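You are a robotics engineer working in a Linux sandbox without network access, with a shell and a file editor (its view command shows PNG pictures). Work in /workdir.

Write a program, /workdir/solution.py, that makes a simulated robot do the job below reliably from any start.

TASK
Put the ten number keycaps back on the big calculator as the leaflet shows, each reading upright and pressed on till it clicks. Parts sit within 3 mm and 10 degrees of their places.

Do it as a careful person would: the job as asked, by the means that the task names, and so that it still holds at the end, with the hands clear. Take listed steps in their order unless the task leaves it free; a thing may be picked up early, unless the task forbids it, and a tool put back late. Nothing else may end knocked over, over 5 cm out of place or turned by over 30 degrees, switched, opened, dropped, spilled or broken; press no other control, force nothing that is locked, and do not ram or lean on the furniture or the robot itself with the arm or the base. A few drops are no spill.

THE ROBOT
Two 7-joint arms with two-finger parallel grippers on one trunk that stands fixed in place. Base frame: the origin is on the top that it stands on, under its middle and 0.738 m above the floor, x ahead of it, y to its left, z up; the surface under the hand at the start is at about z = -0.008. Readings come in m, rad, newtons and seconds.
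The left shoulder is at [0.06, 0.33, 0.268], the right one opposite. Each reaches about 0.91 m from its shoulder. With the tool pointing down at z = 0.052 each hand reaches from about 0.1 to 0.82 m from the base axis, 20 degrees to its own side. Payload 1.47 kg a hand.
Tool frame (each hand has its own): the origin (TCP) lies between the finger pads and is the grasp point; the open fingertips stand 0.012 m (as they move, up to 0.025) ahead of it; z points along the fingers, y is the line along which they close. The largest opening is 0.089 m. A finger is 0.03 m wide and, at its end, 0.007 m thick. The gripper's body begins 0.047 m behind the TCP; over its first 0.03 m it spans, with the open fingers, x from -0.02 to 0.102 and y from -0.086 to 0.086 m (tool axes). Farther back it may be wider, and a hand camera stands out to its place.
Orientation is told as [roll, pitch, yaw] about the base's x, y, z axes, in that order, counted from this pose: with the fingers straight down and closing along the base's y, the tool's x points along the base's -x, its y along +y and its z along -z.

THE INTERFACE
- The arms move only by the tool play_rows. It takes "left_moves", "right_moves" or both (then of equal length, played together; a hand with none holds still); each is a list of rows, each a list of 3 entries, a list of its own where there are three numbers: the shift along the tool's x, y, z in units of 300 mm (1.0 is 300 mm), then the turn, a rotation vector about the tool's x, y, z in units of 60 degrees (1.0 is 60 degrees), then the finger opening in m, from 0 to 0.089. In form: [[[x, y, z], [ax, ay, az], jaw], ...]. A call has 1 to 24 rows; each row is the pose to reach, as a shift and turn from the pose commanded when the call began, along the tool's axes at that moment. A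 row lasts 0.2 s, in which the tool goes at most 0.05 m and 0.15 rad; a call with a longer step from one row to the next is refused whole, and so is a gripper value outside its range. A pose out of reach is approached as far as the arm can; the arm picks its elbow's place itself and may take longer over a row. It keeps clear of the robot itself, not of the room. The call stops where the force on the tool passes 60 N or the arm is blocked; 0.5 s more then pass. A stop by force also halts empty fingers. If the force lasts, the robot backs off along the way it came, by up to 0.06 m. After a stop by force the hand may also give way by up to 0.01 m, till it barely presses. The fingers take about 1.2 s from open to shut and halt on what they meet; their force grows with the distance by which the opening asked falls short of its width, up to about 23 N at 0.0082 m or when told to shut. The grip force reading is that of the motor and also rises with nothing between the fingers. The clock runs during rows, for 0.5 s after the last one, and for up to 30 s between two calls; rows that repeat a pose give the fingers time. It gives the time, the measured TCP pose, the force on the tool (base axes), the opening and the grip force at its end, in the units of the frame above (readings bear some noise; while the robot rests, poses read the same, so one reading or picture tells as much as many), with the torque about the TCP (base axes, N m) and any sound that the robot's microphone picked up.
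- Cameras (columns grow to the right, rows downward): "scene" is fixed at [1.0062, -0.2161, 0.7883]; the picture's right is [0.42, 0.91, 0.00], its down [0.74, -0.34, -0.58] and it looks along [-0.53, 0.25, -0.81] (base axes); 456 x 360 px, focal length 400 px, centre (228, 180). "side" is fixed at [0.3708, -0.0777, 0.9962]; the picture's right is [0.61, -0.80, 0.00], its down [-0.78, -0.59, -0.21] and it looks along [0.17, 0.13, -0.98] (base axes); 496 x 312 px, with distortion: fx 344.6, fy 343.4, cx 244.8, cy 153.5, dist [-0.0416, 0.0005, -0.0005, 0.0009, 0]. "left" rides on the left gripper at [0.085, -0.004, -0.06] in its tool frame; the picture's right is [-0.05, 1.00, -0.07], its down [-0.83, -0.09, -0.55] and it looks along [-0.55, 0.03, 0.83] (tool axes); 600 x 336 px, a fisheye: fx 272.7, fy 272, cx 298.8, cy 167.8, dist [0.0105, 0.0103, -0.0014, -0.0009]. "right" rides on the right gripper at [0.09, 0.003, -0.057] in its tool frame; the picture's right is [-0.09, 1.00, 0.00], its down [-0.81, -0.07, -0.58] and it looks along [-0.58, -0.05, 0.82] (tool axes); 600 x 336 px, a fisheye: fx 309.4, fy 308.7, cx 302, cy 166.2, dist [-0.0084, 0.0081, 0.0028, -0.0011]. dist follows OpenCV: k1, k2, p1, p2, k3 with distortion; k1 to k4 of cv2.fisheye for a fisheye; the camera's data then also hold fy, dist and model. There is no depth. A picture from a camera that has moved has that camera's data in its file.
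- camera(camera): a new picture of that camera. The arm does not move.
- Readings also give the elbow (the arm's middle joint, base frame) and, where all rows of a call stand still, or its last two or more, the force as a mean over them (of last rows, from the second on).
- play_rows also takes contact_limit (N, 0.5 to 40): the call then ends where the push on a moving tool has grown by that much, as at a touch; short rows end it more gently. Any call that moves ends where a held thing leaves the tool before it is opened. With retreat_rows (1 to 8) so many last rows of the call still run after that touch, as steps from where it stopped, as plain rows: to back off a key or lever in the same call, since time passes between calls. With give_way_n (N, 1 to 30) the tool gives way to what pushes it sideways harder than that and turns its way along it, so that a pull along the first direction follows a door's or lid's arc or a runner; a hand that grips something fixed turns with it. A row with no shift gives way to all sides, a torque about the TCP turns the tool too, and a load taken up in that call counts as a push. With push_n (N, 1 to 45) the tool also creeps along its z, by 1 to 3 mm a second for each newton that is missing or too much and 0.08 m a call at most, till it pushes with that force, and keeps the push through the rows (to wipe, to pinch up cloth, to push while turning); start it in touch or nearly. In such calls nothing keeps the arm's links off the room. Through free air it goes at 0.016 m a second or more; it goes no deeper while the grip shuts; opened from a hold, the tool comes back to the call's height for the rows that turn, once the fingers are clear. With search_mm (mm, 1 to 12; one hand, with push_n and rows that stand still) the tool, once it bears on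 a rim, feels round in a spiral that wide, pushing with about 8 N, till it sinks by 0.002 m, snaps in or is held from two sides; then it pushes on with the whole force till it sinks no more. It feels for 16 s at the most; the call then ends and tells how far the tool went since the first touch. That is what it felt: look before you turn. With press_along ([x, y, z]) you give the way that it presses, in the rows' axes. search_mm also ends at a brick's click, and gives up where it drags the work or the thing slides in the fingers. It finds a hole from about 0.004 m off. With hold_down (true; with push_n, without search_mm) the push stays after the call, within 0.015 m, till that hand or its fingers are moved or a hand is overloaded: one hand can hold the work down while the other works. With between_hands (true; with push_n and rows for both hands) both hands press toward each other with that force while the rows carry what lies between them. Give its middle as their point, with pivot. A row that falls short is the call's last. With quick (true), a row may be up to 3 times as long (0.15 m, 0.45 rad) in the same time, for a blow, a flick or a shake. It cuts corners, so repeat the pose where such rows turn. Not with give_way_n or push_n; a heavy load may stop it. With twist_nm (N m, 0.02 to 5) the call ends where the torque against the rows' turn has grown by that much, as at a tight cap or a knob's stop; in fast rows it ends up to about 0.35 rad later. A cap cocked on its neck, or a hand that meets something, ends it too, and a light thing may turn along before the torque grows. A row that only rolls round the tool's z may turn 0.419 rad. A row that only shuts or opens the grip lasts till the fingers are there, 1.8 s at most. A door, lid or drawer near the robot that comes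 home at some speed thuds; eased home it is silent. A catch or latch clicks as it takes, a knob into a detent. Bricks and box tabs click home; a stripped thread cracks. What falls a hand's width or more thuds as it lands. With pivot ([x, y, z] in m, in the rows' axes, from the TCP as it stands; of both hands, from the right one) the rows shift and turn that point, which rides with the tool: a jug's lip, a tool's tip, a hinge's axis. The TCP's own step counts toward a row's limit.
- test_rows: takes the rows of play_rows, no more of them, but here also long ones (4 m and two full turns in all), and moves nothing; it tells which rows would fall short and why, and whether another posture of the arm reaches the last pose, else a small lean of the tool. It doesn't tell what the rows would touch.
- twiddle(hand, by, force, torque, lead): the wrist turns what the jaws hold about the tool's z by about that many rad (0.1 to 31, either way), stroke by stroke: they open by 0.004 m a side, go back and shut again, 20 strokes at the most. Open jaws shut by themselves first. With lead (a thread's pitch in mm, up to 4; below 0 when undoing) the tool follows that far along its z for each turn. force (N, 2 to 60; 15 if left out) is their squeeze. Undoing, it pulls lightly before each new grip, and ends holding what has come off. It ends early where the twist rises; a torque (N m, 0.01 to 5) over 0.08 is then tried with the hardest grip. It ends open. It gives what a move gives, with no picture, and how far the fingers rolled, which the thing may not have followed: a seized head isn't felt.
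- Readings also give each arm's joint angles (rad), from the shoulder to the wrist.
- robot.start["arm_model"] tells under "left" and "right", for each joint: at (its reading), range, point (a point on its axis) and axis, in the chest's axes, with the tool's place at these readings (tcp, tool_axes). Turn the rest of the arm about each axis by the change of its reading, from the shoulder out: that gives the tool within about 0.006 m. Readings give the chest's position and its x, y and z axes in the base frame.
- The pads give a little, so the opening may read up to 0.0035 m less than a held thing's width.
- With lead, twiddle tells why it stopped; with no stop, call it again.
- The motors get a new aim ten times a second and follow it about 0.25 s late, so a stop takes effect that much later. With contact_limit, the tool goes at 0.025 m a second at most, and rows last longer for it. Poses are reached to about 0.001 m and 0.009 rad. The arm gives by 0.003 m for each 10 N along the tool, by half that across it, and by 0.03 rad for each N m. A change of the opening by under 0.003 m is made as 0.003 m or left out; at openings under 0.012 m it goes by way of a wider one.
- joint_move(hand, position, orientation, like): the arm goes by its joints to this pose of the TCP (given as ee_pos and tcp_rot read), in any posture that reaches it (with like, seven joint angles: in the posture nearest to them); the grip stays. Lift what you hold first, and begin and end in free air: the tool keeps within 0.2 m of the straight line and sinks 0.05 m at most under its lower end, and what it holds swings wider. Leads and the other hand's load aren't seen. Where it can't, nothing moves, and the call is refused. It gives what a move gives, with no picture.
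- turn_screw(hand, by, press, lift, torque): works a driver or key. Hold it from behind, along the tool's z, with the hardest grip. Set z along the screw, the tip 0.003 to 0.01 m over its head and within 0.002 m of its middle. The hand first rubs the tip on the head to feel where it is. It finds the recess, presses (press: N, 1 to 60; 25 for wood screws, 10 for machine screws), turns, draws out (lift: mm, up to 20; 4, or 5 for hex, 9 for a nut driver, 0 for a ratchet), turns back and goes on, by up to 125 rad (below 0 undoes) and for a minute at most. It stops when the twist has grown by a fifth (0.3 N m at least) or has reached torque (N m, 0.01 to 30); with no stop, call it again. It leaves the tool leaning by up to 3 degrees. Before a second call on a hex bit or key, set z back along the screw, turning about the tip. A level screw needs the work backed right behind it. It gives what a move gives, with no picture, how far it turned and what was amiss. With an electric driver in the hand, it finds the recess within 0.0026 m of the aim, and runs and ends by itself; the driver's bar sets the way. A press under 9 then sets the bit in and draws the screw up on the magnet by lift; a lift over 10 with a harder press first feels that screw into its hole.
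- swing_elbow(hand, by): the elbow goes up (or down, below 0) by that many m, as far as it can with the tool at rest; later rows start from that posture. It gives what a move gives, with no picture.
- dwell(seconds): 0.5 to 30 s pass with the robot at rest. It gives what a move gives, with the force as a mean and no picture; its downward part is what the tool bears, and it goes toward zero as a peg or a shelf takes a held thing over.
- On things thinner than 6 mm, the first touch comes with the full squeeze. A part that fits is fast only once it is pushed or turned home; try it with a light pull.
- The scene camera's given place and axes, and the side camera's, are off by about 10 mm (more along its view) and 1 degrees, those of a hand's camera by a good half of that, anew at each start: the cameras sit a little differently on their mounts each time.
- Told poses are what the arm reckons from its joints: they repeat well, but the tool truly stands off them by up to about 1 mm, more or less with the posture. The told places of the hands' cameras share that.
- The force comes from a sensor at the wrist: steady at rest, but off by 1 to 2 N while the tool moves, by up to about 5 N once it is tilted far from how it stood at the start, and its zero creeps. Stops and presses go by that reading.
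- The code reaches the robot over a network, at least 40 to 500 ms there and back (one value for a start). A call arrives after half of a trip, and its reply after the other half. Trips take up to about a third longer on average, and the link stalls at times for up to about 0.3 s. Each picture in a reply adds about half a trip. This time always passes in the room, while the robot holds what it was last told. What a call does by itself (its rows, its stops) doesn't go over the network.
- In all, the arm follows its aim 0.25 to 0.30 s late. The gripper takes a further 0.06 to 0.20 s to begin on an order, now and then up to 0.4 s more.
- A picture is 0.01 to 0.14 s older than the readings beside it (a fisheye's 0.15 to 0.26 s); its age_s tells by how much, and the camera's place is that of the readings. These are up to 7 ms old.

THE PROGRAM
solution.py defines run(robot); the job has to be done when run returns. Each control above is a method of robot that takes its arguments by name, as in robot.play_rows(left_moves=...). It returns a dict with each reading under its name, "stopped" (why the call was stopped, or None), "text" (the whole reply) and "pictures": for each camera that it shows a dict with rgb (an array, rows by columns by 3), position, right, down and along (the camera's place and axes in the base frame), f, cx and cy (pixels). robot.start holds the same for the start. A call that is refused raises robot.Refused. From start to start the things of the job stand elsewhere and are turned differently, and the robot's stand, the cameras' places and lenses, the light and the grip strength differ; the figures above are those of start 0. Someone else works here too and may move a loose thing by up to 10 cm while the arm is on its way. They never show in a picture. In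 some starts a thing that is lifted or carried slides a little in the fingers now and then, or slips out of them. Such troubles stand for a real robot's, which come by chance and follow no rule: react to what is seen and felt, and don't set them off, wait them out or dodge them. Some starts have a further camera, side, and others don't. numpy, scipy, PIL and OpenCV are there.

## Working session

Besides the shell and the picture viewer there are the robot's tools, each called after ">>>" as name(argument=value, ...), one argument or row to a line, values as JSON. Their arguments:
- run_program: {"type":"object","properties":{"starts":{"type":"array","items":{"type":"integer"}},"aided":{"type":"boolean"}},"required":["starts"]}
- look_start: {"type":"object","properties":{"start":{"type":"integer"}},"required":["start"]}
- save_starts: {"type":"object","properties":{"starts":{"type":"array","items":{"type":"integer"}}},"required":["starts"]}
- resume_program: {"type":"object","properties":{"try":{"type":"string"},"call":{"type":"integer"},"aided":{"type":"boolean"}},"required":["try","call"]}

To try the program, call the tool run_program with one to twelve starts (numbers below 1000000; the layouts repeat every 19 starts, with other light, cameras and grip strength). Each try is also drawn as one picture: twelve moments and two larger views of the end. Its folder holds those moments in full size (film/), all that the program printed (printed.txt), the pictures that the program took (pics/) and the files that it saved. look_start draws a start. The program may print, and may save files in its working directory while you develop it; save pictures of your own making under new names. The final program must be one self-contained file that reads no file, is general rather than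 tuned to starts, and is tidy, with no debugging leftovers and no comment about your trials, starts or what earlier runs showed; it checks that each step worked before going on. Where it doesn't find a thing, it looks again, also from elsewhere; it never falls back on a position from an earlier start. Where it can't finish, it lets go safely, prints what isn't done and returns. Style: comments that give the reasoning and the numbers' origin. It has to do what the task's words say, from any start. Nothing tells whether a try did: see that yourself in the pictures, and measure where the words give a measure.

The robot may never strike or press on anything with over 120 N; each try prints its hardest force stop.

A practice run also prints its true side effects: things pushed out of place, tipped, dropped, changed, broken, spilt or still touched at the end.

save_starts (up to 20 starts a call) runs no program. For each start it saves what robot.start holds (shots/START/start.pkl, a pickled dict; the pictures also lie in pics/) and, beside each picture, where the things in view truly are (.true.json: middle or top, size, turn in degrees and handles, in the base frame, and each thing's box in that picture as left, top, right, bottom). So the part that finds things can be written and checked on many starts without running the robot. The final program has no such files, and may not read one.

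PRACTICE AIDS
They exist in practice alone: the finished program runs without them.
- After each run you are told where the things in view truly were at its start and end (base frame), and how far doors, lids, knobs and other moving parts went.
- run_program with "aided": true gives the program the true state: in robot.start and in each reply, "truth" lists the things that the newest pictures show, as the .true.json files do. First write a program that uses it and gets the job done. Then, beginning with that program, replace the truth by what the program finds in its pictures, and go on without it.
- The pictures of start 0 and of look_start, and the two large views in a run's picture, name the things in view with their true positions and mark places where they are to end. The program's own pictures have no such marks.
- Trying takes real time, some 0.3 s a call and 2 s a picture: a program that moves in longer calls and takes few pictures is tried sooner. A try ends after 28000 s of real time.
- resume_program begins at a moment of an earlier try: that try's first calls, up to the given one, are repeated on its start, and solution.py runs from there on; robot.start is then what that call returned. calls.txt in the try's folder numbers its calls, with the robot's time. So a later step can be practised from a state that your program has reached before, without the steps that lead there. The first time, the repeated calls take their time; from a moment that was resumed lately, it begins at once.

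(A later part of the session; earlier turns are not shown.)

```bash
cd /workdir && cp -r src src_v1 && grep -v "transfer  -> True\|look \|^\[.*\] *T\[" runs/015_start1/trace.txt | cut -c1-230 | head -230
```

```text
[   6     14s v  1]     find_keypad  ([ 0.315  0.1   -0.005],[ 0.316  0.096 -0.005],[ 0.318  0.105 -0.005],[ 0.318  0.082 -0.005]) -> view 
[   9     18s v  2]     find_leaflet  -> T[512.3 104.3  -5. ]y-101.9 
[  34     57s v  8]       calibrate  -> (T[313.4 100.2  -3.7]y-97.7,1.0123,0.9709) 
[  34     57s v  8]     calibrate_camera  left (view,view,view) -> 1.0123 
[  55     94s v 14]       calibrate  -> (T[313.6  99.8  -3.7]y-98.3,1.0165,0.9589) 
[  55     94s v 14]     calibrate_camera  right (view,view,view,view) -> 1.0165 
[  55     94s v 14]     find_leaflet  -> None 
[  55     94s v 14]   map_desk  -> (view,view,view,view) 
[  62    107s v 16]       find_face_up  -> Cap(6 0.96 sup0.71 at[349.4 327.8   7. ] tilt0 yaw-65) 
[  67    114s v 17]     inspect  [0.349 0.328 0.011] -> Cap(6 0.95 sup0.71 at[349.5 327.6   7.4] tilt0 yaw-66) 
[  72    119s v 18]       find_face_up  -> Cap(9 0.96 sup0.68 at[297.2 336.6   7. ] tilt0 yaw-35) 
[  73    121s v 18]         REFUSED joint_move it found no way there; nothing moved right [0.299 0.35  0.13 ] [ 1.23  1.25  0.    0.35 -0.    1.52 -2.43]
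[  74    123s v 18]         REFUSED joint_move it found no way there; nothing moved right [0.299 0.35  0.2  ] [ 1.23  1.16  0.    0.34 -0.    1.63 -2.43]
[  75    123s v 18]         REACH right hand o row 1 (row 1: the arm is stretched; short by 0.02 m and 0.0 rad)
[  75    125s v 18]         REFUSED joint_move it found no way there; nothing moved right [0.299 0.35  0.28 ] [ 1.23  1.07  0.    0.29 -0.    1.75 -2.43]
[  76    125s v 18]         REACH right hand o row 1 (row 1: the arm is stretched; short by 0.031 m and 0.0 rad)
[  76    126s v 18]         REFUSED joint_move it found no way there; nothing moved right [0.299 0.35  0.38 ] [ 1.23  0.97  0.    0.24 -0.    1.87 -2.43]
[  77    126s v 18]         REACH right hand o row 1 (row 1: the arm is stretched; short by 0.033 m and 0.0 rad)
[  77    127s v 18]         REFUSED joint_move it found no way there; nothing moved right [0.299 0.35  0.45 ] [ 1.23  0.89  0.    0.24  0.    1.93 -2.43]
[  77    127s v 18]       transfer  -> False right T[298.6 350.5  91.3]y-150.0[ 0.9  1.1  0.3  0.4  0.3  1.6 -1.6]
[  78    127s v 18]         REACH right hand o row 1 (row 1: the arm is stretched; short by 0.025 m and 0.0 rad)
[  79    129s v 18]         REACH right hand o row 1 (row 1: the arm is stretched; short by 0.03 m and 0.0 rad)
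[  85    140s v 19]     inspect  [0.297 0.337 0.011] -> Cap(9 0.95 sup0.66 at[297.  336.6   7. ] tilt0 yaw-33) 
[  90    146s v 20]       find_face_up  -> Cap(0 0.97 sup0.75 at[332.8 456.5   7. ] tilt0 yaw-113) 
[  95    152s v 21]     inspect  [0.333 0.457 0.011] -> Cap(0 0.97 sup0.73 at[332.6 456.7   6.3] tilt0 yaw-113) 
[ 100    157s v 22]       find_face_up  -> Cap(4 0.98 sup0.77 at[302.4 284.    7. ] tilt0 yaw177) 
[ 105    165s v 23]     inspect  [0.303 0.287 0.011] -> Cap(4 0.98 sup0.64 at[302.5 284.1   7.5] tilt0 yaw177) 
[ 110    172s v 24]       find_face_up  -> Cap(1 0.97 sup0.75 at[401.7 252.2   7. ] tilt0 yaw2) 
[ 115    178s v 25]     inspect  [0.401 0.252 0.011] -> Cap(1 0.98 sup0.69 at[401.4 252.1   7.1] tilt0 yaw3) 
[ 123    190s v 27]       find_face_up  -> Cap(2 0.97 sup0.71 at[ 207.5 -171.7    7. ] tilt0 yaw53) 
[ 128    196s v 28]     inspect  [ 0.206 -0.171  0.011] -> Cap(2 0.96 sup0.73 at[ 207.7 -171.6    7.7] tilt0 yaw53) 
[ 133    202s v 29]       find_face_up  -> Cap(8 0.96 sup0.74 at[ 272.7 -107.9    7. ] tilt0 yaw106) 
[ 138    208s v 30]     inspect  [ 0.271 -0.106  0.011] -> Cap(8 0.97 sup0.75 at[ 272.9 -107.7    7.5] tilt0 yaw105) 
[ 143    215s v 31]       find_face_up  -> Cap(5 0.98 sup0.74 at[332.6 -69.5   7. ] tilt0 yaw-43) 
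[ 148    221s v 32]     inspect  [ 0.333 -0.068  0.011] -> Cap(5 0.96 sup0.71 at[332.8 -69.4   7.5] tilt0 yaw-43) 
[ 153    228s v 33]       find_face_up  -> Cap(3 0.97 sup0.69 at[ 240.3 -240.     7. ] tilt0 yaw67) 
[ 158    237s v 34]     inspect  [ 0.24  -0.239  0.011] -> Cap(3 0.97 sup0.71 at[ 240.5 -240.1    6.7] tilt0 yaw68) 
[ 163    247s v 35]       find_face_up  -> Cap(7 0.98 sup0.74 at[231.2 -87.9   7. ] tilt0 yaw-90) 
[ 168    253s v 36]     inspect  [ 0.23  -0.087  0.011] -> Cap(7 0.98 sup0.74 at[231.1 -87.6   7.5] tilt0 yaw-90) 
[ 168    253s v 36]   take_stock  -> None 
[ 168    253s v 36]     take_stock  () -> None 
[ 168    253s v 36]     choose_plan  -> Plan(0.7 right [0] stem=True open34 in-tool[-0.  0. 23.] goal[337.  67.  47.] lean0 q7 -1.3>-0.5) 
[ 170    259s v 36]       REFUSED joint_move it found no way there; nothing moved right [0.297 0.337 0.28 ] [ 1.23  0.88  0.    0.64  0.    1.6  -1.33]
[ 170    259s v 36]       REFUSED joint_move it found no way there; nothing moved right [0.297 0.337 0.38 ] [ 1.23  0.74  0.    0.64  0.    1.7  -1.33]
[ 171    260s v 36]       REFUSED joint_move it found no way there; nothing moved right [0.297 0.337 0.45 ] [ 1.23  0.66 -0.    0.64  0.    1.76 -1.33]
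[ 171    260s v 36]     transfer  -> False right T[297.  336.6  70. ]y146.7[-1.1 -0.2 -0.   1.6 -0.   1.7 -1.7]
[ 171    260s v 36]     take_stock  ([0.297 0.337 0.007]) -> None 
[ 171    260s v 36]     choose_plan  -> Plan(1.1 right [2] stem=True open34 in-tool[ 0. -0. 23.] goal[337.  67.  47.] lean0 q7 1.8>2.7) 
[ 171    260s v 36]       REFUSED joint_move it found no way there; nothing moved right [0.297 0.337 0.28 ] [1.23 0.88 0.   0.64 0.   1.6  1.81]
[ 171    260s v 36]       REFUSED joint_move it found no way there; nothing moved right [0.297 0.337 0.38 ] [1.23 0.75 0.   0.64 0.   1.7  1.81]
[ 171    260s v 36]       REFUSED joint_move it found no way there; nothing moved right [0.297 0.337 0.45 ] [1.23 0.66 0.   0.64 0.   1.76 1.81]
[ 171    260s v 36]     transfer  -> False right T[297.  336.6  70. ]y-33.3[-1.1 -0.2 -0.   1.6 -0.   1.7 -1.7]
[ 171    260s v 36]     take_stock  ([0.297 0.337 0.007]) -> None 
[ 171    260s v 36]     choose_plan  -> Plan(2.1 left [2] stem=True open34 in-tool[ 0. -0. 23.] goal[337.  67.  47.] lean0 q7 -0.6>-1.0) 
[ 179    272s v 37]       settle_at left T[297.5 336.2  41.7]y-33.5 -> True T[298.1 336.5  41.3]y-33.6 F[-0.2  0.   0.1] w34.0
[ 180    275s v 37]       touch left [ 0.    -0.    -0.021] -> True T[298.2 336.2  25.9]y-33.6 F[-0.2 -0.6  0.9] w34.0
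[ 182    278s v 37]       set_jaw left 0 -> None T[297.3 336.   30.2]y-33.6 F[-0.2 -0.7 -0.1] w20.0
[ 182    278s v 37]     pick  Cap(9 0.95 sup0.66 at[297.  336.6   7. ] tilt0 yaw-33) Plan(2.1 left [2] stem=True open34 in-tool[ 0. -0. 23.] goal[337.  67.  47.] lean0 q7 -0.6>-1.0) -> True 
[ 184    284s v 37]       carry  -> True T[338.5  66.5  66.2]y-98.3 F[-0.2  0.2 -0.1] w20.0
[ 186    285s v 38]       track_keypad  view -> True T[313.7 100.1  -4.3]y-97.7 share 0.95
[ 186    285s v 38]       in-hand (0.8261,[ 0.001 -0.001])
[ 190    289s v 38]       settle_at left T[337.7  68.   57.9]y-97.7 -> True T[336.8  68.8  57.7]y-97.7 F[-0.5 -0.3  0. ] w20.0
[ 191    291s v 38]       touch left [-0.    -0.    -0.008] 8 -> False T[337.8  67.6  49. ]y-97.8 F[ 0.4 -2.9 -0.1] w20.0
[ 192    292s v 38]       set_jaw left 0.0225 -> None T[337.6  68.1  49. ]y-97.8 F[-0.4  0.  -0.2] w22.4
[ 193    294s v 38]     put_on_stem  9 Plan(2.1 left [2] stem=True open34 in-tool[ 0. -0. 23.] goal[337.  67.  47.] lean0 q7 -0.6>-1.0) -> True 
[ 194    296s v 38]       set_jaw left 0 -> None T[337.2  68.5  64.1]y-97.8 F[-0.3 -0.4 -0.4] w0.0
[ 196    298s v 38]       settle_at left T[337.6  67.4  63.3]y-97.8 -> True T[337.6  67.1  63.5]y-97.8 F[-0.3 -0.4 -0.4] w0.0
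[ 197    300s v 38]       touch left [-0.    -0.    -0.012] -> True T[337.9  67.7  57.2]y-97.8 F[-0.3 -0.1  0.4] w0.0
[ 199    301s v 38]       HEARD snap
[ 200    304s v 38]     press  left 9 -> True 
[ 200    304s v 38]   fit  9 -> True 
[ 200    304s v 38]     take_stock  () -> None 
[ 200    304s v 38]     choose_plan  -> Plan(0.9 left [3] stem=True open34 in-tool[ 0.  0. 23.] goal[342.  96.  47.] lean0 q7 -1.8>0.6) 
[ 209    315s v 39]       settle_at left T[ 272.7 -107.3   42.2]y-163.8 -> True T[ 272.9 -106.9   42.6]y-164.1 F[-0.2 -0.3 -0.4] w34.0
[ 210    319s v 39]       touch left [ 0.     0.    -0.021] -> True T[ 272.8 -107.    25.5]y-164.0 F[ 0.2 -0.2  0.3] w34.0
[ 212    322s v 39]       set_jaw left 0 -> None T[ 272.  -107.5   30.4]y-163.8 F[-0.2 -0.4 -0.2] w20.8
[ 212    322s v 39]     pick  Cap(8 0.97 sup0.75 at[ 272.9 -107.7    7.5] tilt0 yaw105) Plan(0.9 left [3] stem=True open34 in-tool[ 0.  0. 23.] goal[342.  96.  47.] lean0 q7 -1.8>0.6) -> True 
[ 214    330s v 39]       carry  -> True T[342.2  97.1  66.7]y-7.9 F[ 0.1 -0.5 -0.2] w20.8
[ 216    331s v 40]       track_keypad  view -> True T[314.  100.2  -4.3]y-97.8 share 0.94
[ 216    331s v 40]       in-hand (0.8631,[0.001 0.   ])
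[ 220    336s v 40]       settle_at left T[341.8  96.4  57.9]y-7.8 -> True T[341.3  96.3  58.7]y-7.9 F[ 0.1 -0.7 -0.1] w20.8
[ 221    338s v 40]       touch left [-0.    -0.    -0.009] 8 -> True T[342.5  96.   52.7]y-7.8 F[1.6 0.4 0.8] w20.8
[ 223    340s v 40]       settle_at left T[344.8  95.9  57.9]y-7.8 -> True T[344.9  96.2  58.2]y-7.9 F[ 0.  -0.2 -0.5] w20.8
[ 224    342s v 40]       touch left [-0.    -0.    -0.009] 8 -> True T[343.8  96.   52.3]y-7.9 F[-0.8 -0.1  0.2] w20.8
[ 226    344s v 40]       settle_at left T[338.9  96.8  57.9]y-7.8 -> True T[338.6  96.6  58.1]y-7.9 F[-0.3 -0.7 -0.3] w20.8
[ 227    346s v 40]       touch left [-0.    -0.    -0.009] 8 -> True T[339.4  96.3  54.4]y-7.9 F[-0.1 -0.1  0. ] w20.8
[ 228    347s v 40]     put_on_stem  8 Plan(0.9 left [3] stem=True open34 in-tool[ 0.  0. 23.] goal[342.  96.  47.] lean0 q7 -1.8>0.6) -> False 
[ 230    355s v 40]       carry  -> True T[ 272.5 -107.4   69.5]y-163.8 F[-0.5 -0.3 -0.2] w20.8
[ 232    359s v 40]       touch left [-0.    -0.    -0.008] -> True T[ 272.4 -107.8   30.3]y-163.7 F[-0.1 -0.8 -0.1] w20.8
[ 233    361s v 40]         set_jaw left 0.0340 -> None T[ 272.4 -107.8   30.3]y-163.7 F[-0.1 -0.6 -0.1] w34.4
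[ 234    362s v 40]       let_go  left 0.0340 -> None 
[ 242    371s v 42]         find_face_up  -> Cap(8 0.96 sup0.73 at[ 273.  -107.9    7. ] tilt0 yaw107) 
[ 247    378s v 43]       inspect  [ 0.271 -0.106  0.011] -> Cap(8 0.96 sup0.75 at[ 273.1 -107.7    7.1] tilt0 yaw107) 
[ 247    378s v 43]     take_stock  ([ 0.272 -0.108  0.   ]) -> None 
[ 247    378s v 43]     choose_plan  -> Plan(1.4 right [1] stem=True open34 in-tool[-0. -0. 23.] goal[342.  96.  47.] lean0 q7 0.5>-2.0) 
[ 255    392s v 44]       settle_at right T[ 272.  -107.9   41.8]y16.5 -> True T[ 272.2 -108.1   42.1]y16.7 F[-0.4 -0.2  0.1] w34.0
[ 256    395s v 44]       touch right [ 0.    -0.    -0.021] -> True T[ 272.  -107.7   25.3]y16.7 F[-0.5 -0.4  0.1] w34.0
[ 258    398s v 44]       set_jaw right 0 -> None T[ 271.9 -107.3   29.8]y16.7 F[-0.3 -0.4 -0.2] w20.8
[ 258    398s v 44]     pick  Cap(8 0.96 sup0.75 at[ 273.1 -107.7    7.1] tilt0 yaw107) Plan(1.4 right [1] stem=True open34 in-tool[-0. -0. 23.] goal[342.  96.  47.] lean0 q7 0.5>-2.0) -> True 
[ 260    407s v 44]       carry  -> True T[342.   95.7  66.6]y172.1 F[-0.1 -0.2  0.3] w20.8
[ 262    408s v 45]       track_keypad  view -> True T[313.9 100.4  -3.6]y-98.3 share 0.89
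[ 262    408s v 45]       in-hand (0.8995,[-0.     0.001])
[ 263    410s v 45]       settle_at right T[340.9  96.4  58.5]y171.7 -> True T[340.6  96.2  58.5]y171.9 F[-0.4 -0.7  0.3] w20.8
[ 264    412s v 45]       touch right [-0.    -0.    -0.009] 8 -> False T[341.8  96.2  50.4]y171.9 F[ 0.7 -0.5  0. ] w20.8
[ 265    414s v 45]       set_jaw right 0.0233 -> None T[340.6  96.   50.1]y171.9 F[-0.5 -0.3  0.1] w23.2
[ 266    415s v 45]     put_on_stem  8 Plan(1.4 right [1] stem=True open34 in-tool[-0. -0. 23.] goal[342.  96.  47.] lean0 q7 0.5>-2.0) -> True 
[ 267    417s v 45]       set_jaw right 0 -> None T[341.2  96.2  65. ]y171.9 F[-0.4 -0.6  0.2] w0.0
[ 270    420s v 45]       settle_at right T[341.8  96.3  63.9]y171.9 -> True T[342.2  96.2  64. ]y171.9 F[-0.4 -0.5  0. ] w0.0
[ 271    422s v 45]       touch right [-0.    -0.    -0.012] -> True T[341.8  96.8  56.8]y171.9 F[-0.6 -0.7  1. ] w0.0
[ 274    425s v 45]       HEARD snap
[ 275    428s v 45]     press  right 8 -> True 
[ 275    428s v 45]   fit  8 -> True 
[ 275    428s v 45]     take_stock  () -> None 
[ 275    428s v 45]     choose_plan  -> Plan(0.7 left [2] stem=True open34 in-tool[ 0. -0. 23.] goal[346. 125.  47.] lean0 q7 -0.4>-1.1) 
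[ 282    441s v 46]       settle_at left T[231.6 -88.4  42.3]y-90.6 -> True T[231.9 -88.5  42. ]y-90.3 F[-0.4 -0.2 -0.4] w34.4
[ 283    444s v 46]       touch left [ 0.    -0.    -0.021] -> True T[232.1 -88.4  25.5]y-90.3 F[-0.2 -0.5  0.3] w34.4
[ 285    448s v 46]       set_jaw left 0 -> None T[231.1 -88.6  30. ]y-90.8 F[-0.1 -0.6 -0.1] w20.0
[ 285    448s v 46]     pick  Cap(7 0.98 sup0.74 at[231.1 -87.6   7.5] tilt0 yaw-90) Plan(0.7 left [2] stem=True open34 in-tool[ 0. -0. 23.] goal[346. 125.  47.] lean0 q7 -0.4>-1.1) -> True 
[ 286    452s v 46]       carry  -> True T[345.7 125.6  69. ]y-98.2 F[-0.7  0.  -0.3] w20.0
[ 288    453s v 47]       track_keypad  view -> True T[313.6  99.6  -4.7]y-97.5 share 0.96
[ 288    453s v 47]       in-hand (0.7746,[ 0.001 -0.001])
[ 292    458s v 47]       settle_at left T[345.4 125.3  57.4]y-97.5 -> True T[344.6 124.7  57.6]y-97.8 F[-0.7 -0.5 -0.5] w20.0
[ 293    459s v 47]       touch left [-0.    -0.    -0.009] 8 -> False T[345.4 124.5  48.5]y-97.8 F[-0.2 -0.6 -0.6] w20.0
[ 294    461s v 47]       set_jaw left 0.0225 -> None T[345.4 124.5  48.5]y-97.3 F[-0.4 -0.1 -0.4] w22.4
[ 295    462s v 47]     put_on_stem  7 Plan(0.7 left [2] stem=True open34 in-tool[ 0. -0. 23.] goal[346. 125.  47.] lean0 q7 -0.4>-1.1) -> True 
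[ 296    464s v 47]       set_jaw left 0 -> None T[345.  124.7  63.7]y-97.3 F[-0.3 -0.4 -0.5] w0.0
[ 300    468s v 47]       settle_at left T[345.3 124.8  62.9]y-97.3 -> True T[345.  124.5  62.9]y-97.3 F[-0.3 -0.6 -0.7] w0.0
[ 301    470s v 47]       touch left [-0.    -0.    -0.012] -> True T[345.5 124.4  57. ]y-97.3 F[-0.7 -0.4  0.8] w0.0
[ 303    471s v 47]       HEARD snap
[ 304    474s v 47]     press  left 7 -> True 
[ 304    474s v 47]   fit  7 -> True 
[ 304    474s v 47]     take_stock  () -> None 
[ 304    474s v 47]     choose_plan  -> Plan(0.7 right [0] stem=True open34 in-tool[-0.  0. 23.] goal[310.  71.  46.] lean0 q7 -0.8>-0.4) 
[ 306    479s v 47]       REFUSED joint_move it found no way there; nothing moved right [0.35  0.328 0.28 ] [ 1.16  1.04  0.    0.35 -0.    1.71 -0.84]
[ 306    479s v 47]       REFUSED joint_move it found no way there; nothing moved right [0.35  0.328 0.38 ] [ 1.16  0.91  0.    0.35 -0.    1.8  -0.84]
[ 307    481s v 47]       REFUSED joint_move it found no way there; nothing moved right [0.35  0.328 0.45 ] [ 1.16  0.83  0.    0.35  0.    1.84 -0.84]
[ 307    481s v 47]     transfer  -> False right T[349.5 327.6  70.5]y114.2[-1.1 -0.2 -0.   1.6 -0.   1.7 -1.7]
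[ 307    481s v 47]     take_stock  ([0.349 0.328 0.007]) -> None 
[ 307    481s v 47]     choose_plan  -> Plan(1.4 left [2] stem=True open34 in-tool[ 0. -0. 23.] goal[310.  71.  46.] lean0 q7 -1.1>-0.9) 
[ 312    488s v 48]       settle_at left T[349.7 326.8  42.2]y-64.9 -> True T[349.3 326.9  41.9]y-64.7 F[-0.8 -0.2 -0.1] w34.0
[ 313    491s v 48]       touch left [-0.    -0.    -0.021] -> True T[350.  327.   25.7]y-64.7 F[-0.1 -0.9  0. ] w34.0
[ 315    495s v 48]       set_jaw left 0 -> None T[349.9 326.6  30.7]y-65.2 F[-0.4 -0.3 -0.2] w20.0
[ 315    495s v 48]     pick  Cap(6 0.95 sup0.71 at[349.5 327.6   7.4] tilt0 yaw-66) Plan(1.4 left [2] stem=True open34 in-tool[ 0. -0. 23.] goal[310.  71.  46.] lean0 q7 -1.1>-0.9) -> True 
[ 316    499s v 48]       carry  -> True T[310.   69.8  64.7]y-97.5 F[-0.6 -0.6 -0.1] w20.0
[ 318    501s v 49]       track_keypad  view -> True T[312.8  99.   -4.1]y-97.5 share 0.90
[ 318    501s v 49]       in-hand (0.7688,[ 0.    -0.001])
[ 322    505s v 49]       settle_at left T[309.1  70.4  58.1]y-97.5 -> True T[309.3  70.3  57.9]y-97.8 F[-0.5 -0.4 -0.2] w20.0
[ 323    507s v 49]       touch left [-0.    -0.    -0.008] 8 -> False T[309.   69.9  50. ]y-97.8 F[ 0.2 -3.   0.4] w20.0
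[ 324    508s v 49]       set_jaw left 0.0225 -> None T[308.9  70.4  49.6]y-97.8 F[-0.5 -0.3 -0.4] w22.4
[ 325    510s v 49]     put_on_stem  6 Plan(1.4 left [2] stem=True open34 in-tool[ 0. -0. 23.] goal[310.  71.  46.] lean0 q7 -1.1>-0.9) -> True 
[ 326    511s v 49]       set_jaw left 0 -> None T[308.6  70.7  64.4]y-97.8 F[-0.6 -0.6 -0.3] w0.0
[ 328    513s v 49]       settle_at left T[309.   70.1  63.5]y-97.8 -> True T[309.1  70.5  63.5]y-97.8 F[-0.4 -0.9 -0.7] w0.0
[ 329    515s v 49]       touch left [-0.    -0.    -0.012] -> True T[308.8  70.2  57.4]y-97.8 F[-0.2 -0.6 -0.1] w0.0
[ 331    517s v 49]       HEARD snap
[ 332    520s v 49]     press  left 6 -> True 
[ 332    520s v 49]   fit  6 -> True 
[ 332    520s v 49]     take_stock  () -> None 
[ 332    520s v 49]     choose_plan  -> Plan(0.7 right [0] stem=True open34 in-tool[-0.  0. 23.] goal[313.  99.  47.] lean0 q7 -1.6>-0.4) 
[ 342    536s v 50]       settle_at right T[332.3 -70.2  42.2]y136.7 -> True T[331.9 -70.9  41.9]y136.6 F[-0.3 -0.2  0.3] w34.0
[ 343    539s v 50]       touch right [-0.    -0.    -0.021] -> True T[332.4 -70.2  25.2]y136.6 F[-0.3 -0.1  0.8] w34.0
[ 345    542s v 50]       set_jaw right 0 -> None T[332.5 -70.6  30.5]y136.6 F[-0.6 -0.1  0.4] w20.0
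[ 345    542s v 50]     pick  Cap(5 0.96 sup0.71 at[332.8 -69.4   7.5] tilt0 yaw-43) Plan(0.7 right [0] stem=True open34 in-tool[-0.  0. 23.] goal[313.  99.  47.] lean0 q7 -1.6>-0.4) -> True 
[ 346    546s v 50]       carry  -> True T[313.1  98.9  65.8]y82.3 F[ 0.1 -0.3  0.4] w20.0
[ 348    547s v 51]       track_keypad  view -> True T[312.9  99.4  -3.7]y-98.1 share 0.97
[ 348    547s v 51]       in-hand (0.8550,[ 0.    -0.001])
[ 350    549s v 51]       settle_at right T[312.9  99.6  58.5]y81.9 -> True T[313.   99.7  58.2]y81.9 F[-0.2 -0.2  0.3] w20.0
[ 351    551s v 51]       touch right [-0.    -0.    -0.008] 8 -> False T[313.1  99.6  49.7]y81.9 F[-0.4 -0.1  0.4] w20.0
[ 352    553s v 51]       set_jaw right 0.0225 -> None T[313.3  99.7  50. ]y81.9 F[-0.4 -0.1  0.9] w22.4
[ 353    554s v 51]     put_on_stem  5 Plan(0.7 right [0] stem=True open34 in-tool[-0.  0. 23.] goal[313.  99.  47.] lean0 q7 -1.6>-0.4) -> True 
[ 354    556s v 51]       set_jaw right 0 -> None T[312.7  99.8  65.3]y81.9 F[-0.2 -0.3  0. ] w0.0
[ 358    560s v 51]       settle_at right T[312.9  99.4  63.9]y81.9 -> True T[313.8 100.2  64. ]y81.9 F[-0.2  0.   0.2] w0.0
[ 359    562s v 51]       touch right [-0.    -0.    -0.012] -> True T[313.8  99.9  56.8]y81.9 F[-0.4 -0.3  0.2] w0.0
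[ 363    566s v 51]       HEARD snap
[ 364    569s v 51]     press  right 5 -> True 
[ 364    569s v 51]   fit  5 -> True 
[ 364    569s v 51]     take_stock  () -> None 
[ 364    569s v 51]     choose_plan  -> Plan(0.7 right [0] stem=True open34 in-tool[-0.  0. 23.] goal[317. 128.  47.] lean0 q7 1.2>-0.4) 
[ 372    580s v 52]       settle_at right T[303.2 283.5  42.2]y-4.5 -> True T[303.2 283.5  42. ]y-4.1 F[ 0.1 -0.3  0.1] w34.0
[ 373    584s v 52]       touch right [-0.     0.    -0.021] -> True T[302.9 284.2  25.3]y-4.1 F[-0.3 -0.6  1.2] w34.0
[ 375    587s v 52]       set_jaw right 0 -> None T[303. 283.  30.]y-4.6 F[-0.3 -0.2 -0.3] w20.0
[ 375    587s v 52]     pick  Cap(4 0.98 sup0.64 at[302.5 284.1   7.5] tilt0 yaw177) Plan(0.7 right [0] stem=True open34 in-tool[-0.  0. 23.] goal[317. 128.  47.] lean0 q7 1.2>-0.4) -> True 
[ 377    593s v 52]       carry  -> True T[317.3 128.3  68. ]y82.0 F[ 0.  -0.1  0.1] w20.0
[ 379    594s v 53]       track_keypad  view -> True T[313.2  99.7  -3.7]y-98.1 share 1.00
[ 379    594s v 53]       in-hand (0.8701,[ 0. -0.])
[ 383    598s v 53]       settle_at right T[317.3 128.7  58.5]y81.9 -> True T[317.3 129.   58. ]y81.9 F[-0.4 -0.3 -0.1] w20.0
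[ 384    600s v 53]       touch right [-0.    -0.    -0.008] 8 -> False T[317.4 128.8  49.8]y81.9 F[-0.1 -0.3 -0.1] w20.0
[ 385    602s v 53]       set_jaw right 0.0225 -> None T[317.4 128.9  49.8]y81.9 F[-0.1 -0.5 -0.1] w22.4
[ 386    603s v 53]     put_on_stem  4 Plan(0.7 right [0] stem=True open34 in-tool[-0.  0. 23.] goal[317. 128.  47.] lean0 q7 1.2>-0.4) -> True 
[ 387    605s v 53]       set_jaw right 0 -> None T[317.6 128.5  65.2]y82.0 F[ 0.1 -0.1 -0.1] w0.0
[ 390    608s v 53]       settle_at right T[317.3 128.6  63.9]y82.0 -> True T[317.7 128.7  63.9]y81.9 F[-0.2 -0.2 -0.3] w0.0
[ 391    610s v 53]       touch right [-0.    -0.    -0.012] -> True T[316.7 129.2  56.7]y81.9 F[-0.1 -0.4  1.3] w0.0
[ 393    611s v 53]       HEARD snap
[ 394    614s v 53]     press  right 4 -> True 
[ 394    614s v 53]   fit  4 -> True 
[ 394    614s v 53]     take_stock  () -> None 
[ 394    614s v 53]     choose_plan  -> Plan(2.1 left [0] stem=True open34 in-tool[-0.  0. 23.] goal[281.  75.  47.] lean0 q7 -0.7>2.3) 
[ 401    630s v 54]       settle_at left T[ 241.  -240.3   41.5]y-113.2 -> True T[ 240.8 -240.5   41.4]y-113.3 F[-0.6 -0.7 -0.8] w34.0
[ 402    633s v 54]       touch left [ 0.    -0.    -0.021] -> True T[ 241.  -240.9   25.6]y-113.3 F[-0.2  0.1  0.6] w34.0
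[ 404    636s v 54]       set_jaw left 0 -> None T[ 240.7 -239.7   30.1]y-113.3 F[-0.1 -0.5  0. ] w20.0
[ 404    636s v 54]     pick  Cap(3 0.97 sup0.71 at[ 240.5 -240.1    6.7] tilt0 yaw68) Plan(2.1 left [0] stem=True open34 in-tool[-0.  0. 23.] goal[281.  75.  47.] lean0 q7 -0.7>2.3) -> True 
[ 406    645s v 54]       carry  -> True T[280.2  74.1  67.6]y82.0 F[-0.1 -0.6 -0.4] w20.0
[ 408    646s v 55]       track_keypad  view -> True T[313.   99.6  -5.1]y-97.6 share 0.89
[ 408    646s v 55]       in-hand (0.8812,[-0.001  0.001])
[ 412    650s v 55]       settle_at left T[281.1  73.   57. ]y82.4 -> True T[280.8  73.4  57.2]y82.0 F[-0.1 -0.7 -0.3] w20.0
[ 413    652s v 55]       touch left [-0.    -0.    -0.009] 8 -> True T[281.2  73.5  52.3]y82.0 F[-0.3  1.3  0.6] w20.0
[ 414    653s v 55]       settle_at left T[281.5  76.   57. ]y82.4 -> True T[281.4  75.9  57.3]y82.5 F[ 0.  -0.6 -0.3] w20.0
[ 415    655s v 55]       touch left [-0.    -0.    -0.009] 8 -> False T[281.   74.9  49.1]y82.4 F[-0.9 -2.9  1.5] w20.0
[ 416    657s v 55]       set_jaw left 0.0225 -> None T[281.2  75.8  48.8]y82.5 F[-0.6 -1.   3.8] w21.6
[ 417    658s v 55]     put_on_stem  3 Plan(2.1 left [0] stem=True open34 in-tool[-0.  0. 23.] goal[281.  75.  47.] lean0 q7 -0.7>2.3) -> True 
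[ 418    660s v 55]       set_jaw left 0 -> None T[281.1  76.2  63.1]y82.4 F[-0.2 -0.4 -0.6] w0.0
[ 422    664s v 55]       settle_at left T[281.3  74.4  62.5]y82.4 -> True T[281.6  74.   62.3]y82.4 F[ 0.  -0.5 -0.4] w0.0
[ 423    666s v 55]       touch left [-0.    -0.    -0.012] -> True T[281.8  74.3  57.2]y82.4 F[-0.2 -0.5 -0.1] w0.0
[ 425    667s v 55]       HEARD snap
[ 426    670s v 55]     press  left 3 -> True 
[ 426    670s v 55]   fit  3 -> True 
[ 426    670s v 55]     take_stock  () -> None 
[ 426    670s v 55]     choose_plan  -> Plan(1.5 left [1] stem=True open34 in-tool[-0. -0. 23.] goal[285. 103.  46.] lean0 q7 0.6>-2.5) 
[ 435    682s v 56]       settle_at left T[ 208.6 -172.4   42.5]y-38.0 -> True T[ 207.6 -172.5   41.8]y-38.2 F[-0.4 -0.6 -0.1] w34.0
[ 436    686s v 56]       touch left [ 0.    -0.    -0.021] -> True T[ 208.3 -173.2   25.5]y-38.2 F[-0.7 -0.6 -0.3] w34.0
[ 438    689s v 56]       set_jaw left 0 -> None T[ 208.7 -172.1   30.1]y-37.9 F[-0.1 -0.5 -0.3] w20.8
[ 438    689s v 56]     pick  Cap(2 0.96 sup0.73 at[ 207.7 -171.6    7.7] tilt0 yaw53) Plan(1.5 left [1] stem=True open34 in-tool[-0. -0. 23.] goal[285. 103.  46.] lean0 q7 0.6>-2.5) -> True 
[ 440    697s v 56]       carry  -> True T[284.6 103.8  65.8]y172.3 F[-0.4 -0.7 -0.5] w20.8
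[ 442    698s v 57]       track_keypad  view -> True T[312.9 100.5  -4.7]y-97.7 share 0.96
[ 442    698s v 57]       in-hand (0.8796,[-0.001 -0.002])
[ 446    703s v 57]       settle_at left T[286.5 104.1  57.5]y172.3 -> True T[285.5 103.5  57.6]y172.4 F[-0.5 -0.7 -0.5] w20.8
[ 447    705s v 57]       touch left [-0.    -0.    -0.009] 8 -> False T[285.5 104.   48.9]y172.4 F[-0.6 -0.3 -0.6] w20.8
[ 448    706s v 57]       set_jaw left 0.0233 -> None T[285.6 104.1  49. ]y172.4 F[ 0.3  0.  -0.3] w23.2
[ 449    708s v 57]     put_on_stem  2 Plan(1.5 left [1] stem=True open34 in-tool[-0. -0. 23.] goal[285. 103.  46.] lean0 q7 0.6>-2.5) -> True 
[ 450    709s v 57]       set_jaw left 0 -> None T[286.3 103.5  64.2]y172.4 F[-0.2 -0.9 -0.6] w0.0
[ 451    710s v 57]       settle_at left T[285.1 104.3  62.9]y172.4 -> True T[284.7 104.4  62.8]y172.4 F[-0.2 -0.5 -0.5] w0.0
```

View /workdir/runs/015_start1/film.png

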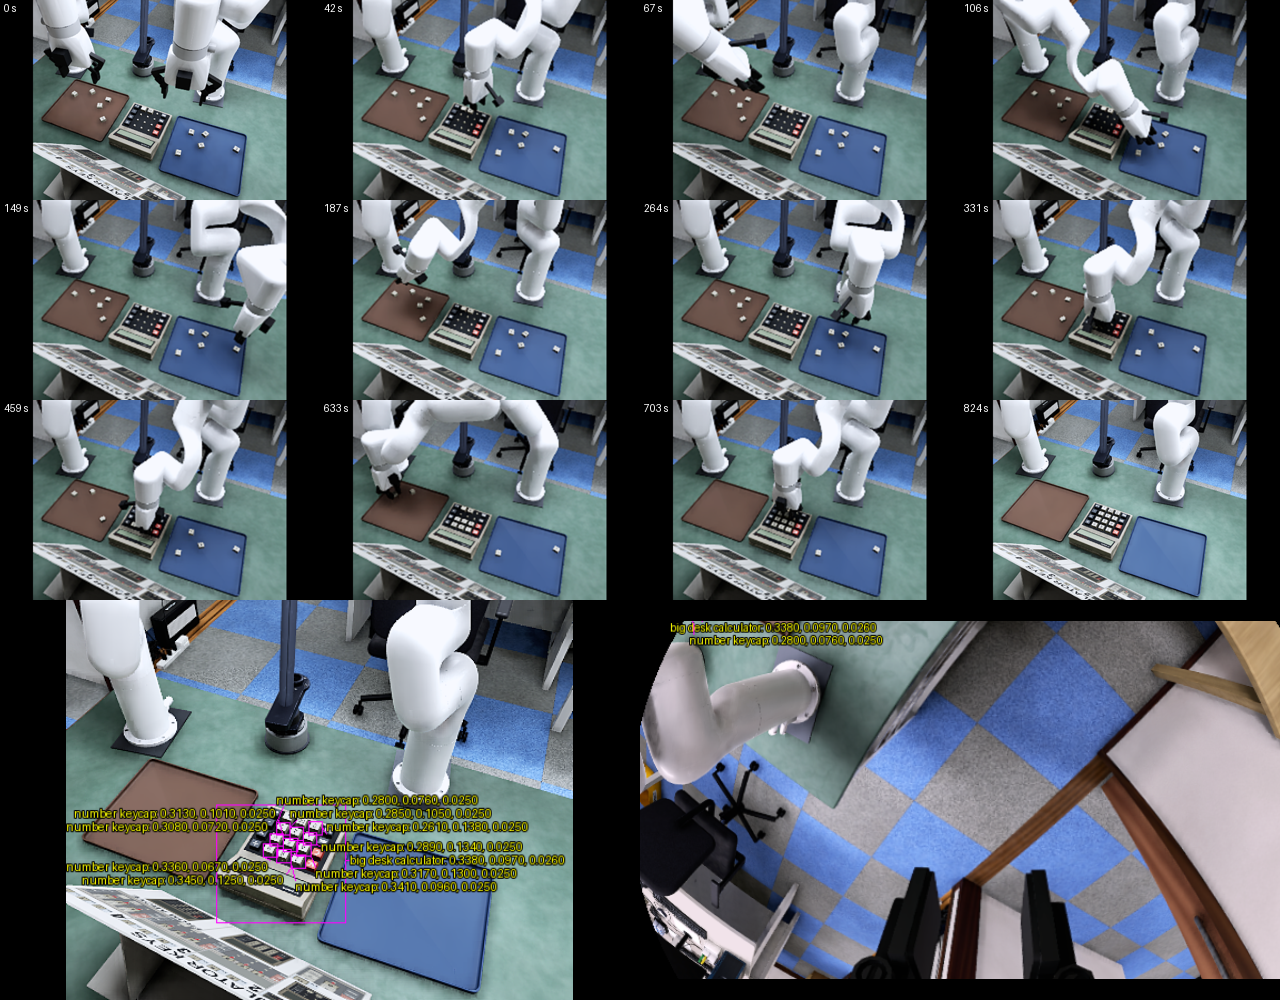

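```bash
cd /workdir && cat > tr.sh <<'E'
#!/bin/sh
# compact trace: tr.sh RUN [from] [to] 
awk -v a=${2:-0} -v b=${3:-99999} '{n=substr($0,2,4)+0; if(n>=a&&n<=b)print}' runs/$1/trace.txt | sed -E 's/ +/ /g; s/\[ /[/g; s/ \]/]/g; s/(pick|put_on_stem) .*-> /\1 -> /' | cut -c1-200
E
chmod +x tr.sh; ./tr.sh 015_start2 165 | grep -E "choose_plan|put_on|pick|in-hand|touch.* 8 |true in|inspect|fit |lay_down|HEARD t" | head -130
```

```text
[168 270s v 37] look right -> view T[265.8 273.9 72.]y-32.0 F[-0.4 -0.2 -0.6] w34.0 true in-tool [0.3 -0.3 63.] tilt0
[174 282s v 37] pick -> False 
[184 296s v 39] look right -> view T[324.8 200.7 74.9]y60.0 F[-0.5 -0.1 -0.5] w34.0 true in-tool [-0. 4.3 78.8] tilt0
[189 302s v 40] look right -> view T[345.7 237.3 89.2]y30.0 F[-0.5 0. -0.4] w34.0 true in-tool [2.7 3.7 80.2] tilt0
[189 302s v 40] inspect [0.349 0.236 0.014] -> Cap(9 0.96 sup0.73 at[349.3 236. 9.1] tilt0 yaw-33) 
[189 302s v 40] choose_plan -> Plan(1.1 left [2] stem=True open34 in-tool[0. -0. 23.] goal[314. -6. 48.] lean0 q7 -0.3>-0.7) 
[195 315s v 41] look left -> view T[349.1 236.7 72.4]y-32.9 F[0. -0.2 0.1] w33.7 true in-tool [1.1 -0. 63.4] tilt0
[199 325s v 41] pick -> True 
[202 330s v 42] look left -> view T[314. -6. 80.2]y-94.6 F[-0.1 -0.3 0.] w19.1 true in-tool [-0.8 1.1 23.2] tilt0
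[202 330s v 42] in-hand (0.7031,[0. -0.001])
[207 338s v 42] touch left [-0. -0. -0.009] 8 -> False T[315.5 -6.8 50.6]y-94.5 F[0.3 -2.5 1.1] w18.8
[209 340s v 42] put_on_stem -> True 
[215 350s v 42] fit 9 -> True 
[215 350s v 42] choose_plan -> Plan(0.9 left [3] stem=True open34 in-tool[0. 0. 23.] goal[317. 21. 47.] lean0 q7 -1.3>0.8) 
[220 357s v 43] look left -> view T[351.1 -229.4 71.9]y-138.8 F[-0.2 0.2 0.3] w34.0 true in-tool [1.4 -1.1 62.9] tilt0
[227 369s v 43] pick -> True 
[231 377s v 44] look left -> view T[317. 21.1 78.1]y-4.5 F[-0.2 -0.3 -0.2] w20.1 true in-tool [-2. 0.1 23.1] tilt0
[231 377s v 44] in-hand (0.8735,[0. 0.001])
[236 384s v 44] touch left [-0. -0. -0.009] 8 -> False T[318.4 21.5 50.7]y-4.0 F[3.1 -0.8 1.1] w20.1
[238 387s v 44] put_on_stem -> True 
[247 400s v 44] fit 8 -> True 
[247 400s v 44] choose_plan -> Plan(1.0 left [0] stem=True open34 in-tool[-0. 0. 23.] goal[320. 49. 47.] lean0 q7 -0.1>2.3) 
[252 406s v 45] look left -> view T[222.9 -158.6 71.9]y-74.8 F[-0.2 0. 0.1] w34.0 true in-tool [-0.6 -0.6 62.9] tilt0
[259 418s v 45] pick -> True 
[263 427s v 46] look left -> view T[320.6 48.1 67.8]y85.6 F[0.1 -0.2 0.1] w18.8 true in-tool [-0.1 -0.7 22.8] tilt0
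[263 427s v 46] in-hand (0.8437,[-0.001 0.001])
[268 434s v 46] touch left [-0. -0. -0.008] 8 -> False T[319.7 49.2 49.8]y85.6 F[0.4 0.1 0.1] w18.8
[270 437s v 46] put_on_stem -> True 
[279 449s v 46] fit 7 -> True 
[279 449s v 46] choose_plan -> Plan(1.3 right [0] stem=True open27 in-tool[-0. 0. 23.] goal[289. -4. 47.] lean0 q7 2.3>-0.5) 
[282 458s v 46] choose_plan -> Plan(1.6 right [2] stem=True open27 in-tool[0. -0. 23.] goal[289. -4. 47.] lean0 q7 -0.9>2.6) 
[282 458s v 46] choose_plan -> Plan(2.5 left [2] stem=True open27 in-tool[0. -0. 23.] goal[289. -4. 47.] lean0 q7 2.1>-0.7) 
[286 468s v 47] look left -> view T[309. 312.3 72.6]y118.4 F[0.1 -0.3 0.4] w34.0 true in-tool [-0.6 -0.3 63.6] tilt0
[293 480s v 47] pick -> True 
[297 489s v 48] look left -> view T[288.5 -3.3 67.9]y-94.4 F[-0.1 -0.1 0.] w18.8 true in-tool [-2.3 0.7 23.9] tilt0
[297 489s v 48] in-hand (0.6699,[-0. -0.001])
[297 489s v 48] put_on_stem -> False 
[303 504s v 48] lay_down left T[308.5 313.2 32.]y119.1 [0.052 -0.284 0.021 3.026 0.012 0.401 2.14] T[0. 0. 23.]y-0.0 0.0269 -> True 
[317 529s v 51] inspect [0.309 0.312 0.014] -> Cap(6 0.93 sup0.70 at[310.1 312.1 9.] tilt0 yaw120) 
[317 529s v 51] choose_plan -> Plan(1.9 right [3] stem=True open34 in-tool[0. 0. 23.] goal[288. -5. 47.] lean0 q7 -2.5>1.0) 
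[319 534s v 51] choose_plan -> Plan(2.7 left [0] stem=True open27 in-tool[-0. 0. 23.] goal[288. -5. 47.] lean0 q7 -1.0>2.5) 
[323 540s v 52] look left -> view T[310.6 312.3 72.4]y-60.0 F[-0.2 -0.3 0.] w34.3 true in-tool [0.5 2. 63.4] tilt0
[327 549s v 52] pick -> True 
[331 556s v 53] look left -> view T[287.8 -4.4 66.7]y85.8 F[-0.1 0.1 -0.1] w19.1 true in-tool [-0.6 -0.9 23.7] tilt0
[331 556s v 53] in-hand (0.8754,[-0. 0.])
[333 560s v 53] touch left [-0. -0. -0.009] 8 -> True T[289.6 -3.9 52.7]y85.8 F[0. 0.1 0.3] w19.1
[336 564s v 53] touch left [-0. -0. -0.009] 8 -> False T[289. -2.4 50.4]y85.9 F[-0.5 -3.2 1.] w19.1
[338 567s v 53] put_on_stem -> True 
[346 580s v 53] fit 6 -> True 
[346 580s v 53] choose_plan -> Plan(1.0 left [1] stem=True open34 in-tool[-0. -0. 23.] goal[291. 24. 47.] lean0 q7 -0.3>-2.3) 
[351 588s v 54] look left -> view T[303.8 -185.1 71.5]y-80.4 F[0.1 -0.2 -0.2] w34.0 true in-tool [-0.4 0.9 62.5] tilt0
[357 599s v 54] pick -> True 
[361 606s v 55] look left -> view T[291.7 23.9 67.5]y175.7 F[-0.4 -0.4 -0.2] w20.1 true in-tool [0.8 0. 22.5] tilt0
[361 606s v 55] in-hand (0.8261,[-0. -0.001])
[364 611s v 55] touch left [-0. -0. -0.009] 8 -> False T[290.8 23.7 49.8]y175.7 F[-0.6 -0.5 0.3] w20.1
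[366 614s v 55] put_on_stem -> True 
[375 627s v 55] fit 5 -> True 
[375 627s v 55] choose_plan -> Plan(6.3 right [1, 0] stem=False open27 in-tool[-16. -0. 21.] goal[278. 219. 30.] lean0 q7 0.4>0.7) 
[381 640s v 56] look right -> view T[240. 198.5 70.8]y46.5 F[-0.5 -0.2 -0.6] w34.0 true in-tool [-16. 0.1 61.8] tilt0
[384 646s v 56] pick -> True 
[389 656s v 56] lay_down right T[278.3 219.1 30.]y30.0 [1.21 0.531 -0. 1.76 0. 0.85 0.686] T[-0. -16. 21.]y-90.0 -> True 
[397 665s v 58] look right -> view T[223.4 192.5 75.4]y30.0 F[-0.5 0.1 -0.7] w34.3 true in-tool [0.9 4.3 79.9] tilt0
[402 672s v 59] look right -> view T[260.4 214.4 89.6]y0.4 F[-0.1 0.2 -0.7] w34.3 true in-tool [3.4 3.4 80.6] tilt0
[402 672s v 59] inspect [0.263 0.211 0.014] -> Cap(4 0.98 sup0.70 at[264. 211.2 9.2] tilt0 yaw119) 
[402 672s v 59] choose_plan -> Plan(1.4 right [2] stem=True open34 in-tool[0. -0. 23.] goal[293. 52. 47.] lean0 q7 -0.9>2.7) 
[407 680s v 60] look right -> view T[262.8 211.4 72.]y119.2 F[-0.1 0. -0.7] w34.3 true in-tool [-0.9 0.7 63.] tilt0
[414 692s v 60] pick -> True 
[418 702s v 61] look right -> view T[292.9 51.4 67.1]y-94.2 F[-0.1 0.2 -0.8] w18.8 true in-tool [-0.6 -0.1 22.1] tilt0
[418 702s v 61] in-hand (0.6645,[-0.002 0.])
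[418 702s v 61] put_on_stem -> False 
[424 717s v 61] lay_down right T[263.7 211. 30.8]y119.1 [1.171 0.62 0.045 1.773 -0.044 0.752 -0.838] T[0. 0. 23.]y-0.0 0.0340 -> True 
[432 727s v 63] look right -> view T[281.7 171. 75.1]y120.3 F[-0.4 -0.3 -0.6] w34.3 true in-tool [0.6 4.9 79.1] tilt0
[437 734s v 64] look right -> view T[260. 207. 89.6]y120.0 F[-0.2 -0.1 -0.6] w34.3 true in-tool [1.3 5.5 80.6] tilt0
[437 734s v 64] inspect [0.262 0.21 0.014] -> Cap(4 0.97 sup0.74 at[263.3 211.1 9.] tilt0 yaw119) 
[437 734s v 64] choose_plan -> Plan(2.7 left [0] stem=True open34 in-tool[-0. 0. 23.] goal[292. 52. 48.] lean0 q7 -0.5>2.4) 
[443 746s v 65] look left -> view T[263.3 211.1 72.1]y-61.0 F[-0.3 -0.3 0.4] w34.0 true in-tool [0.3 -0.7 63.1] tilt0
[447 755s v 65] pick -> True 
[451 762s v 66] look left -> view T[292.4 52. 68.]y85.5 F[0.1 -0.1 0.1] w18.8 true in-tool [-1.2 -1.2 23.] tilt0
[451 762s v 66] in-hand (0.8547,[-0. 0.])
[453 766s v 66] touch left [-0. -0. -0.008] 8 -> True T[293.7 51.9 52.5]y86.0 F[-0.6 0. 0.9] w18.8
[458 773s v 66] touch left [-0. -0. -0.009] 8 -> True T[293.7 53.7 53.]y85.5 F[0. -2.2 1.4] w18.8
[461 777s v 66] touch left [-0. -0. -0.008] 8 -> True T[293.3 48.5 54.4]y85.5 F[0. -0.2 1.] w18.8
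[462 778s v 66] put_on_stem -> False 
[468 792s v 66] lay_down left T[264.8 210.1 31.5]y-61.0 [0.518 -0.333 0.017 3.07 0. 0.401 -0.529] T[0. 0. 23.]y180.0 0.0340 -> True 
[482 813s v 69] look right -> view T[268.6 207.5 89.3]y180.0 F[-0.5 -0.4 -0.7] w34.3 true in-tool [4.9 3.8 80.3] tilt0
[482 813s v 69] inspect [0.266 0.211 0.014] -> Cap(4 0.98 sup0.73 at[264.6 210.8 8.8] tilt0 yaw119) 
[482 813s v 69] choose_plan -> Plan(1.9 right [3] stem=True open34 in-tool[0. 0. 23.] goal[293. 52. 47.] lean0 q7 -2.4>1.1) 
[487 820s v 70] look right -> view T[264.5 211.3 71.6]y-151.1 F[-0.2 -0.5 -0.7] w34.3 true in-tool [0.6 -0.1 62.6] tilt0
[493 831s v 70] pick -> True 
[497 840s v 71] look right -> view T[292.8 52.4 67.2]y-4.5 F[0. -0.5 -0.5] w20.1 true in-tool [-0.8 -0.5 23.2] tilt0
[497 840s v 71] in-hand (0.8582,[-0. -0.002])
[500 845s v 71] touch right [-0. -0. -0.008] 8 -> False T[292.7 51.5 51.4]y-4.5 F[-1.3 -0.3 -0.5] w20.1
[502 848s v 71] put_on_stem -> True 
[512 862s v 71] fit 4 -> True 
[512 862s v 71] choose_plan -> Plan(3.6 left [2] stem=True open34 in-tool[0. -0. 23.] goal[261. -1. 48.] lean0 q7 1.5>-0.6) 
[516 874s v 71] choose_plan -> Plan(5.6 left [2, -1] stem=False open34 in-tool[4. -0. 23.] goal[291. -308. 32.] lean-15 q7 1.3>1.5) 
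[520 879s v 72] look left -> view T[254. -318.2 70.5]y12.3 F[-0.5 -0.2 0.] w34.3 true in-tool [2. -0.8 63.1] tilt0
[525 888s v 72] pick -> True 
[530 897s v 72] lay_down left T[290.7 -307.7 32.3]y30.0 [1.077 0.865 0.074 1.225 0.237 1.046 1.529] T[2.1 -0. 23.2]y-0.0 -> True 
[543 914s v 75] inspect [0.286 -0.308 0.014] -> Cap(3 0.97 sup0.66 at[287.8 -310. 8.8] tilt0 yaw31) 
[543 914s v 75] choose_plan -> Plan(3.5 right [0] stem=True open34 in-tool[-0. 0. 23.] goal[261. -1. 48.] lean0 q7 2.2>-0.5) 
[549 930s v 76] look right -> view T[287.2 -309.4 72.5]y-149.2 F[-0.5 -0.7 -0.5] w34.0 true in-tool [-0.2 0.3 63.5] tilt0
[554 941s v 76] pick -> True 
[559 953s v 77] look right -> view T[260. -1.4 67.1]y85.3 F[-0.6 -0.9 -0.6] w18.8 true in-tool [-0.6 0.2 23.1] tilt0
[559 953s v 77] in-hand (0.8091,[0.001 -0.])
[561 957s v 77] touch right [-0. -0. -0.009] 8 -> False T[260.7 -1.5 50.5]y85.8 F[-0.7 -0.8 -0.5] w18.8
[563 960s v 77] put_on_stem -> True 
[572 973s v 77] fit 3 -> True 
[572 973s v 77] choose_plan -> Plan(5.3 left [1] stem=True open34 in-tool[-3. -0. 23.] goal[260. 26. 48.] lean0 q7 1.9>-2.2) 
[576 986s v 77] choose_plan -> Plan(5.9 left [0] stem=True open34 in-tool[-0. 0. 23.] goal[263. 26. 48.] lean0 q7 0.3>2.5) 
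[578 991s v 77] choose_plan -> Plan(7.4 left [1, -1] stem=False open34 in-tool[4. -0. 25.] goal[263. -215. 34.] lean-15 q7 1.5>1.4) 
[582 998s v 78] look left -> view T[199.8 -222.4 72.3]y29.3 F[-0.4 -0.5 0.] w34.3 true in-tool [3.7 -1. 64.5] tilt0
[586 1005s v 78] pick -> True 
[591 1014s v 78] lay_down left T[263. -215.2 34.2]y30.0 [1.047 0.537 0.073 1.779 0.304 0.834 1.427] T[-0. -2.6 25.1]y-90.0 -> True 
[604 1031s v 81] inspect [0.26 -0.216 0.014] -> Cap(2 0.97 sup0.67 at[260.5 -217.2 9.2] tilt0 yaw120) 
[604 1031s v 81] choose_plan -> Plan(2.4 right [1] stem=True open34 in-tool[-0. -0. 23.] goal[263. 26. 48.] lean0 q7 -0.0>-2.0) 
[610 1044s v 82] look right -> view T[259.7 -217.4 72.2]y30.3 F[-0.9 -0.7 -1.] w34.0 true in-tool [0.1 -1.6 63.2] tilt0
[616 1055s v 82] pick -> True 
[620 1062s v 83] look right -> view T[262.1 25.8 68.3]y175.4 F[-0.8 -0.5 -1.1] w20.1 true in-tool [0. 0.2 22.3] tilt0
[620 1062s v 83] in-hand (0.7655,[0. 0.001])
[623 1067s v 83] touch right [-0. -0. -0.008] 8 -> False T[262.8 26. 51.]y175.4 F[-0.2 -0.4 -1.] w20.1
[625 1070s v 83] put_on_stem -> True 
[635 1084s v 83] fit 2 -> True 
[635 1084s v 83] choose_plan -> Plan(0.5 right [0] stem=True open34 in-tool[-0. 0. 23.] goal[265. 53. 48.] lean0 q7 -0.7>-0.4) 
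[640 1091s v 84] look right -> view T[397.8 170.7 72.9]y94.4 F[-1.1 -0.3 -0.9] w34.0 true in-tool [0.5 0.2 63.9] tilt0
[645 1102s v 84] pick -> True 
[648 1106s v 85] look right -> view T[265.6 53.4 66.9]y85.6 F[-1.1 -0.4 -1.1] w18.8 true in-tool [0.6 0.4 22.9] tilt0
[648 1106s v 85] in-hand (0.7789,[0. -0.])
[653 1113s v 85] touch right [-0. -0. -0.008] 8 -> False T[265.3 53.1 51.1]y85.6 F[-1. -0.9 -0.7] w18.8
[655 1116s v 85] put_on_stem -> True 
```

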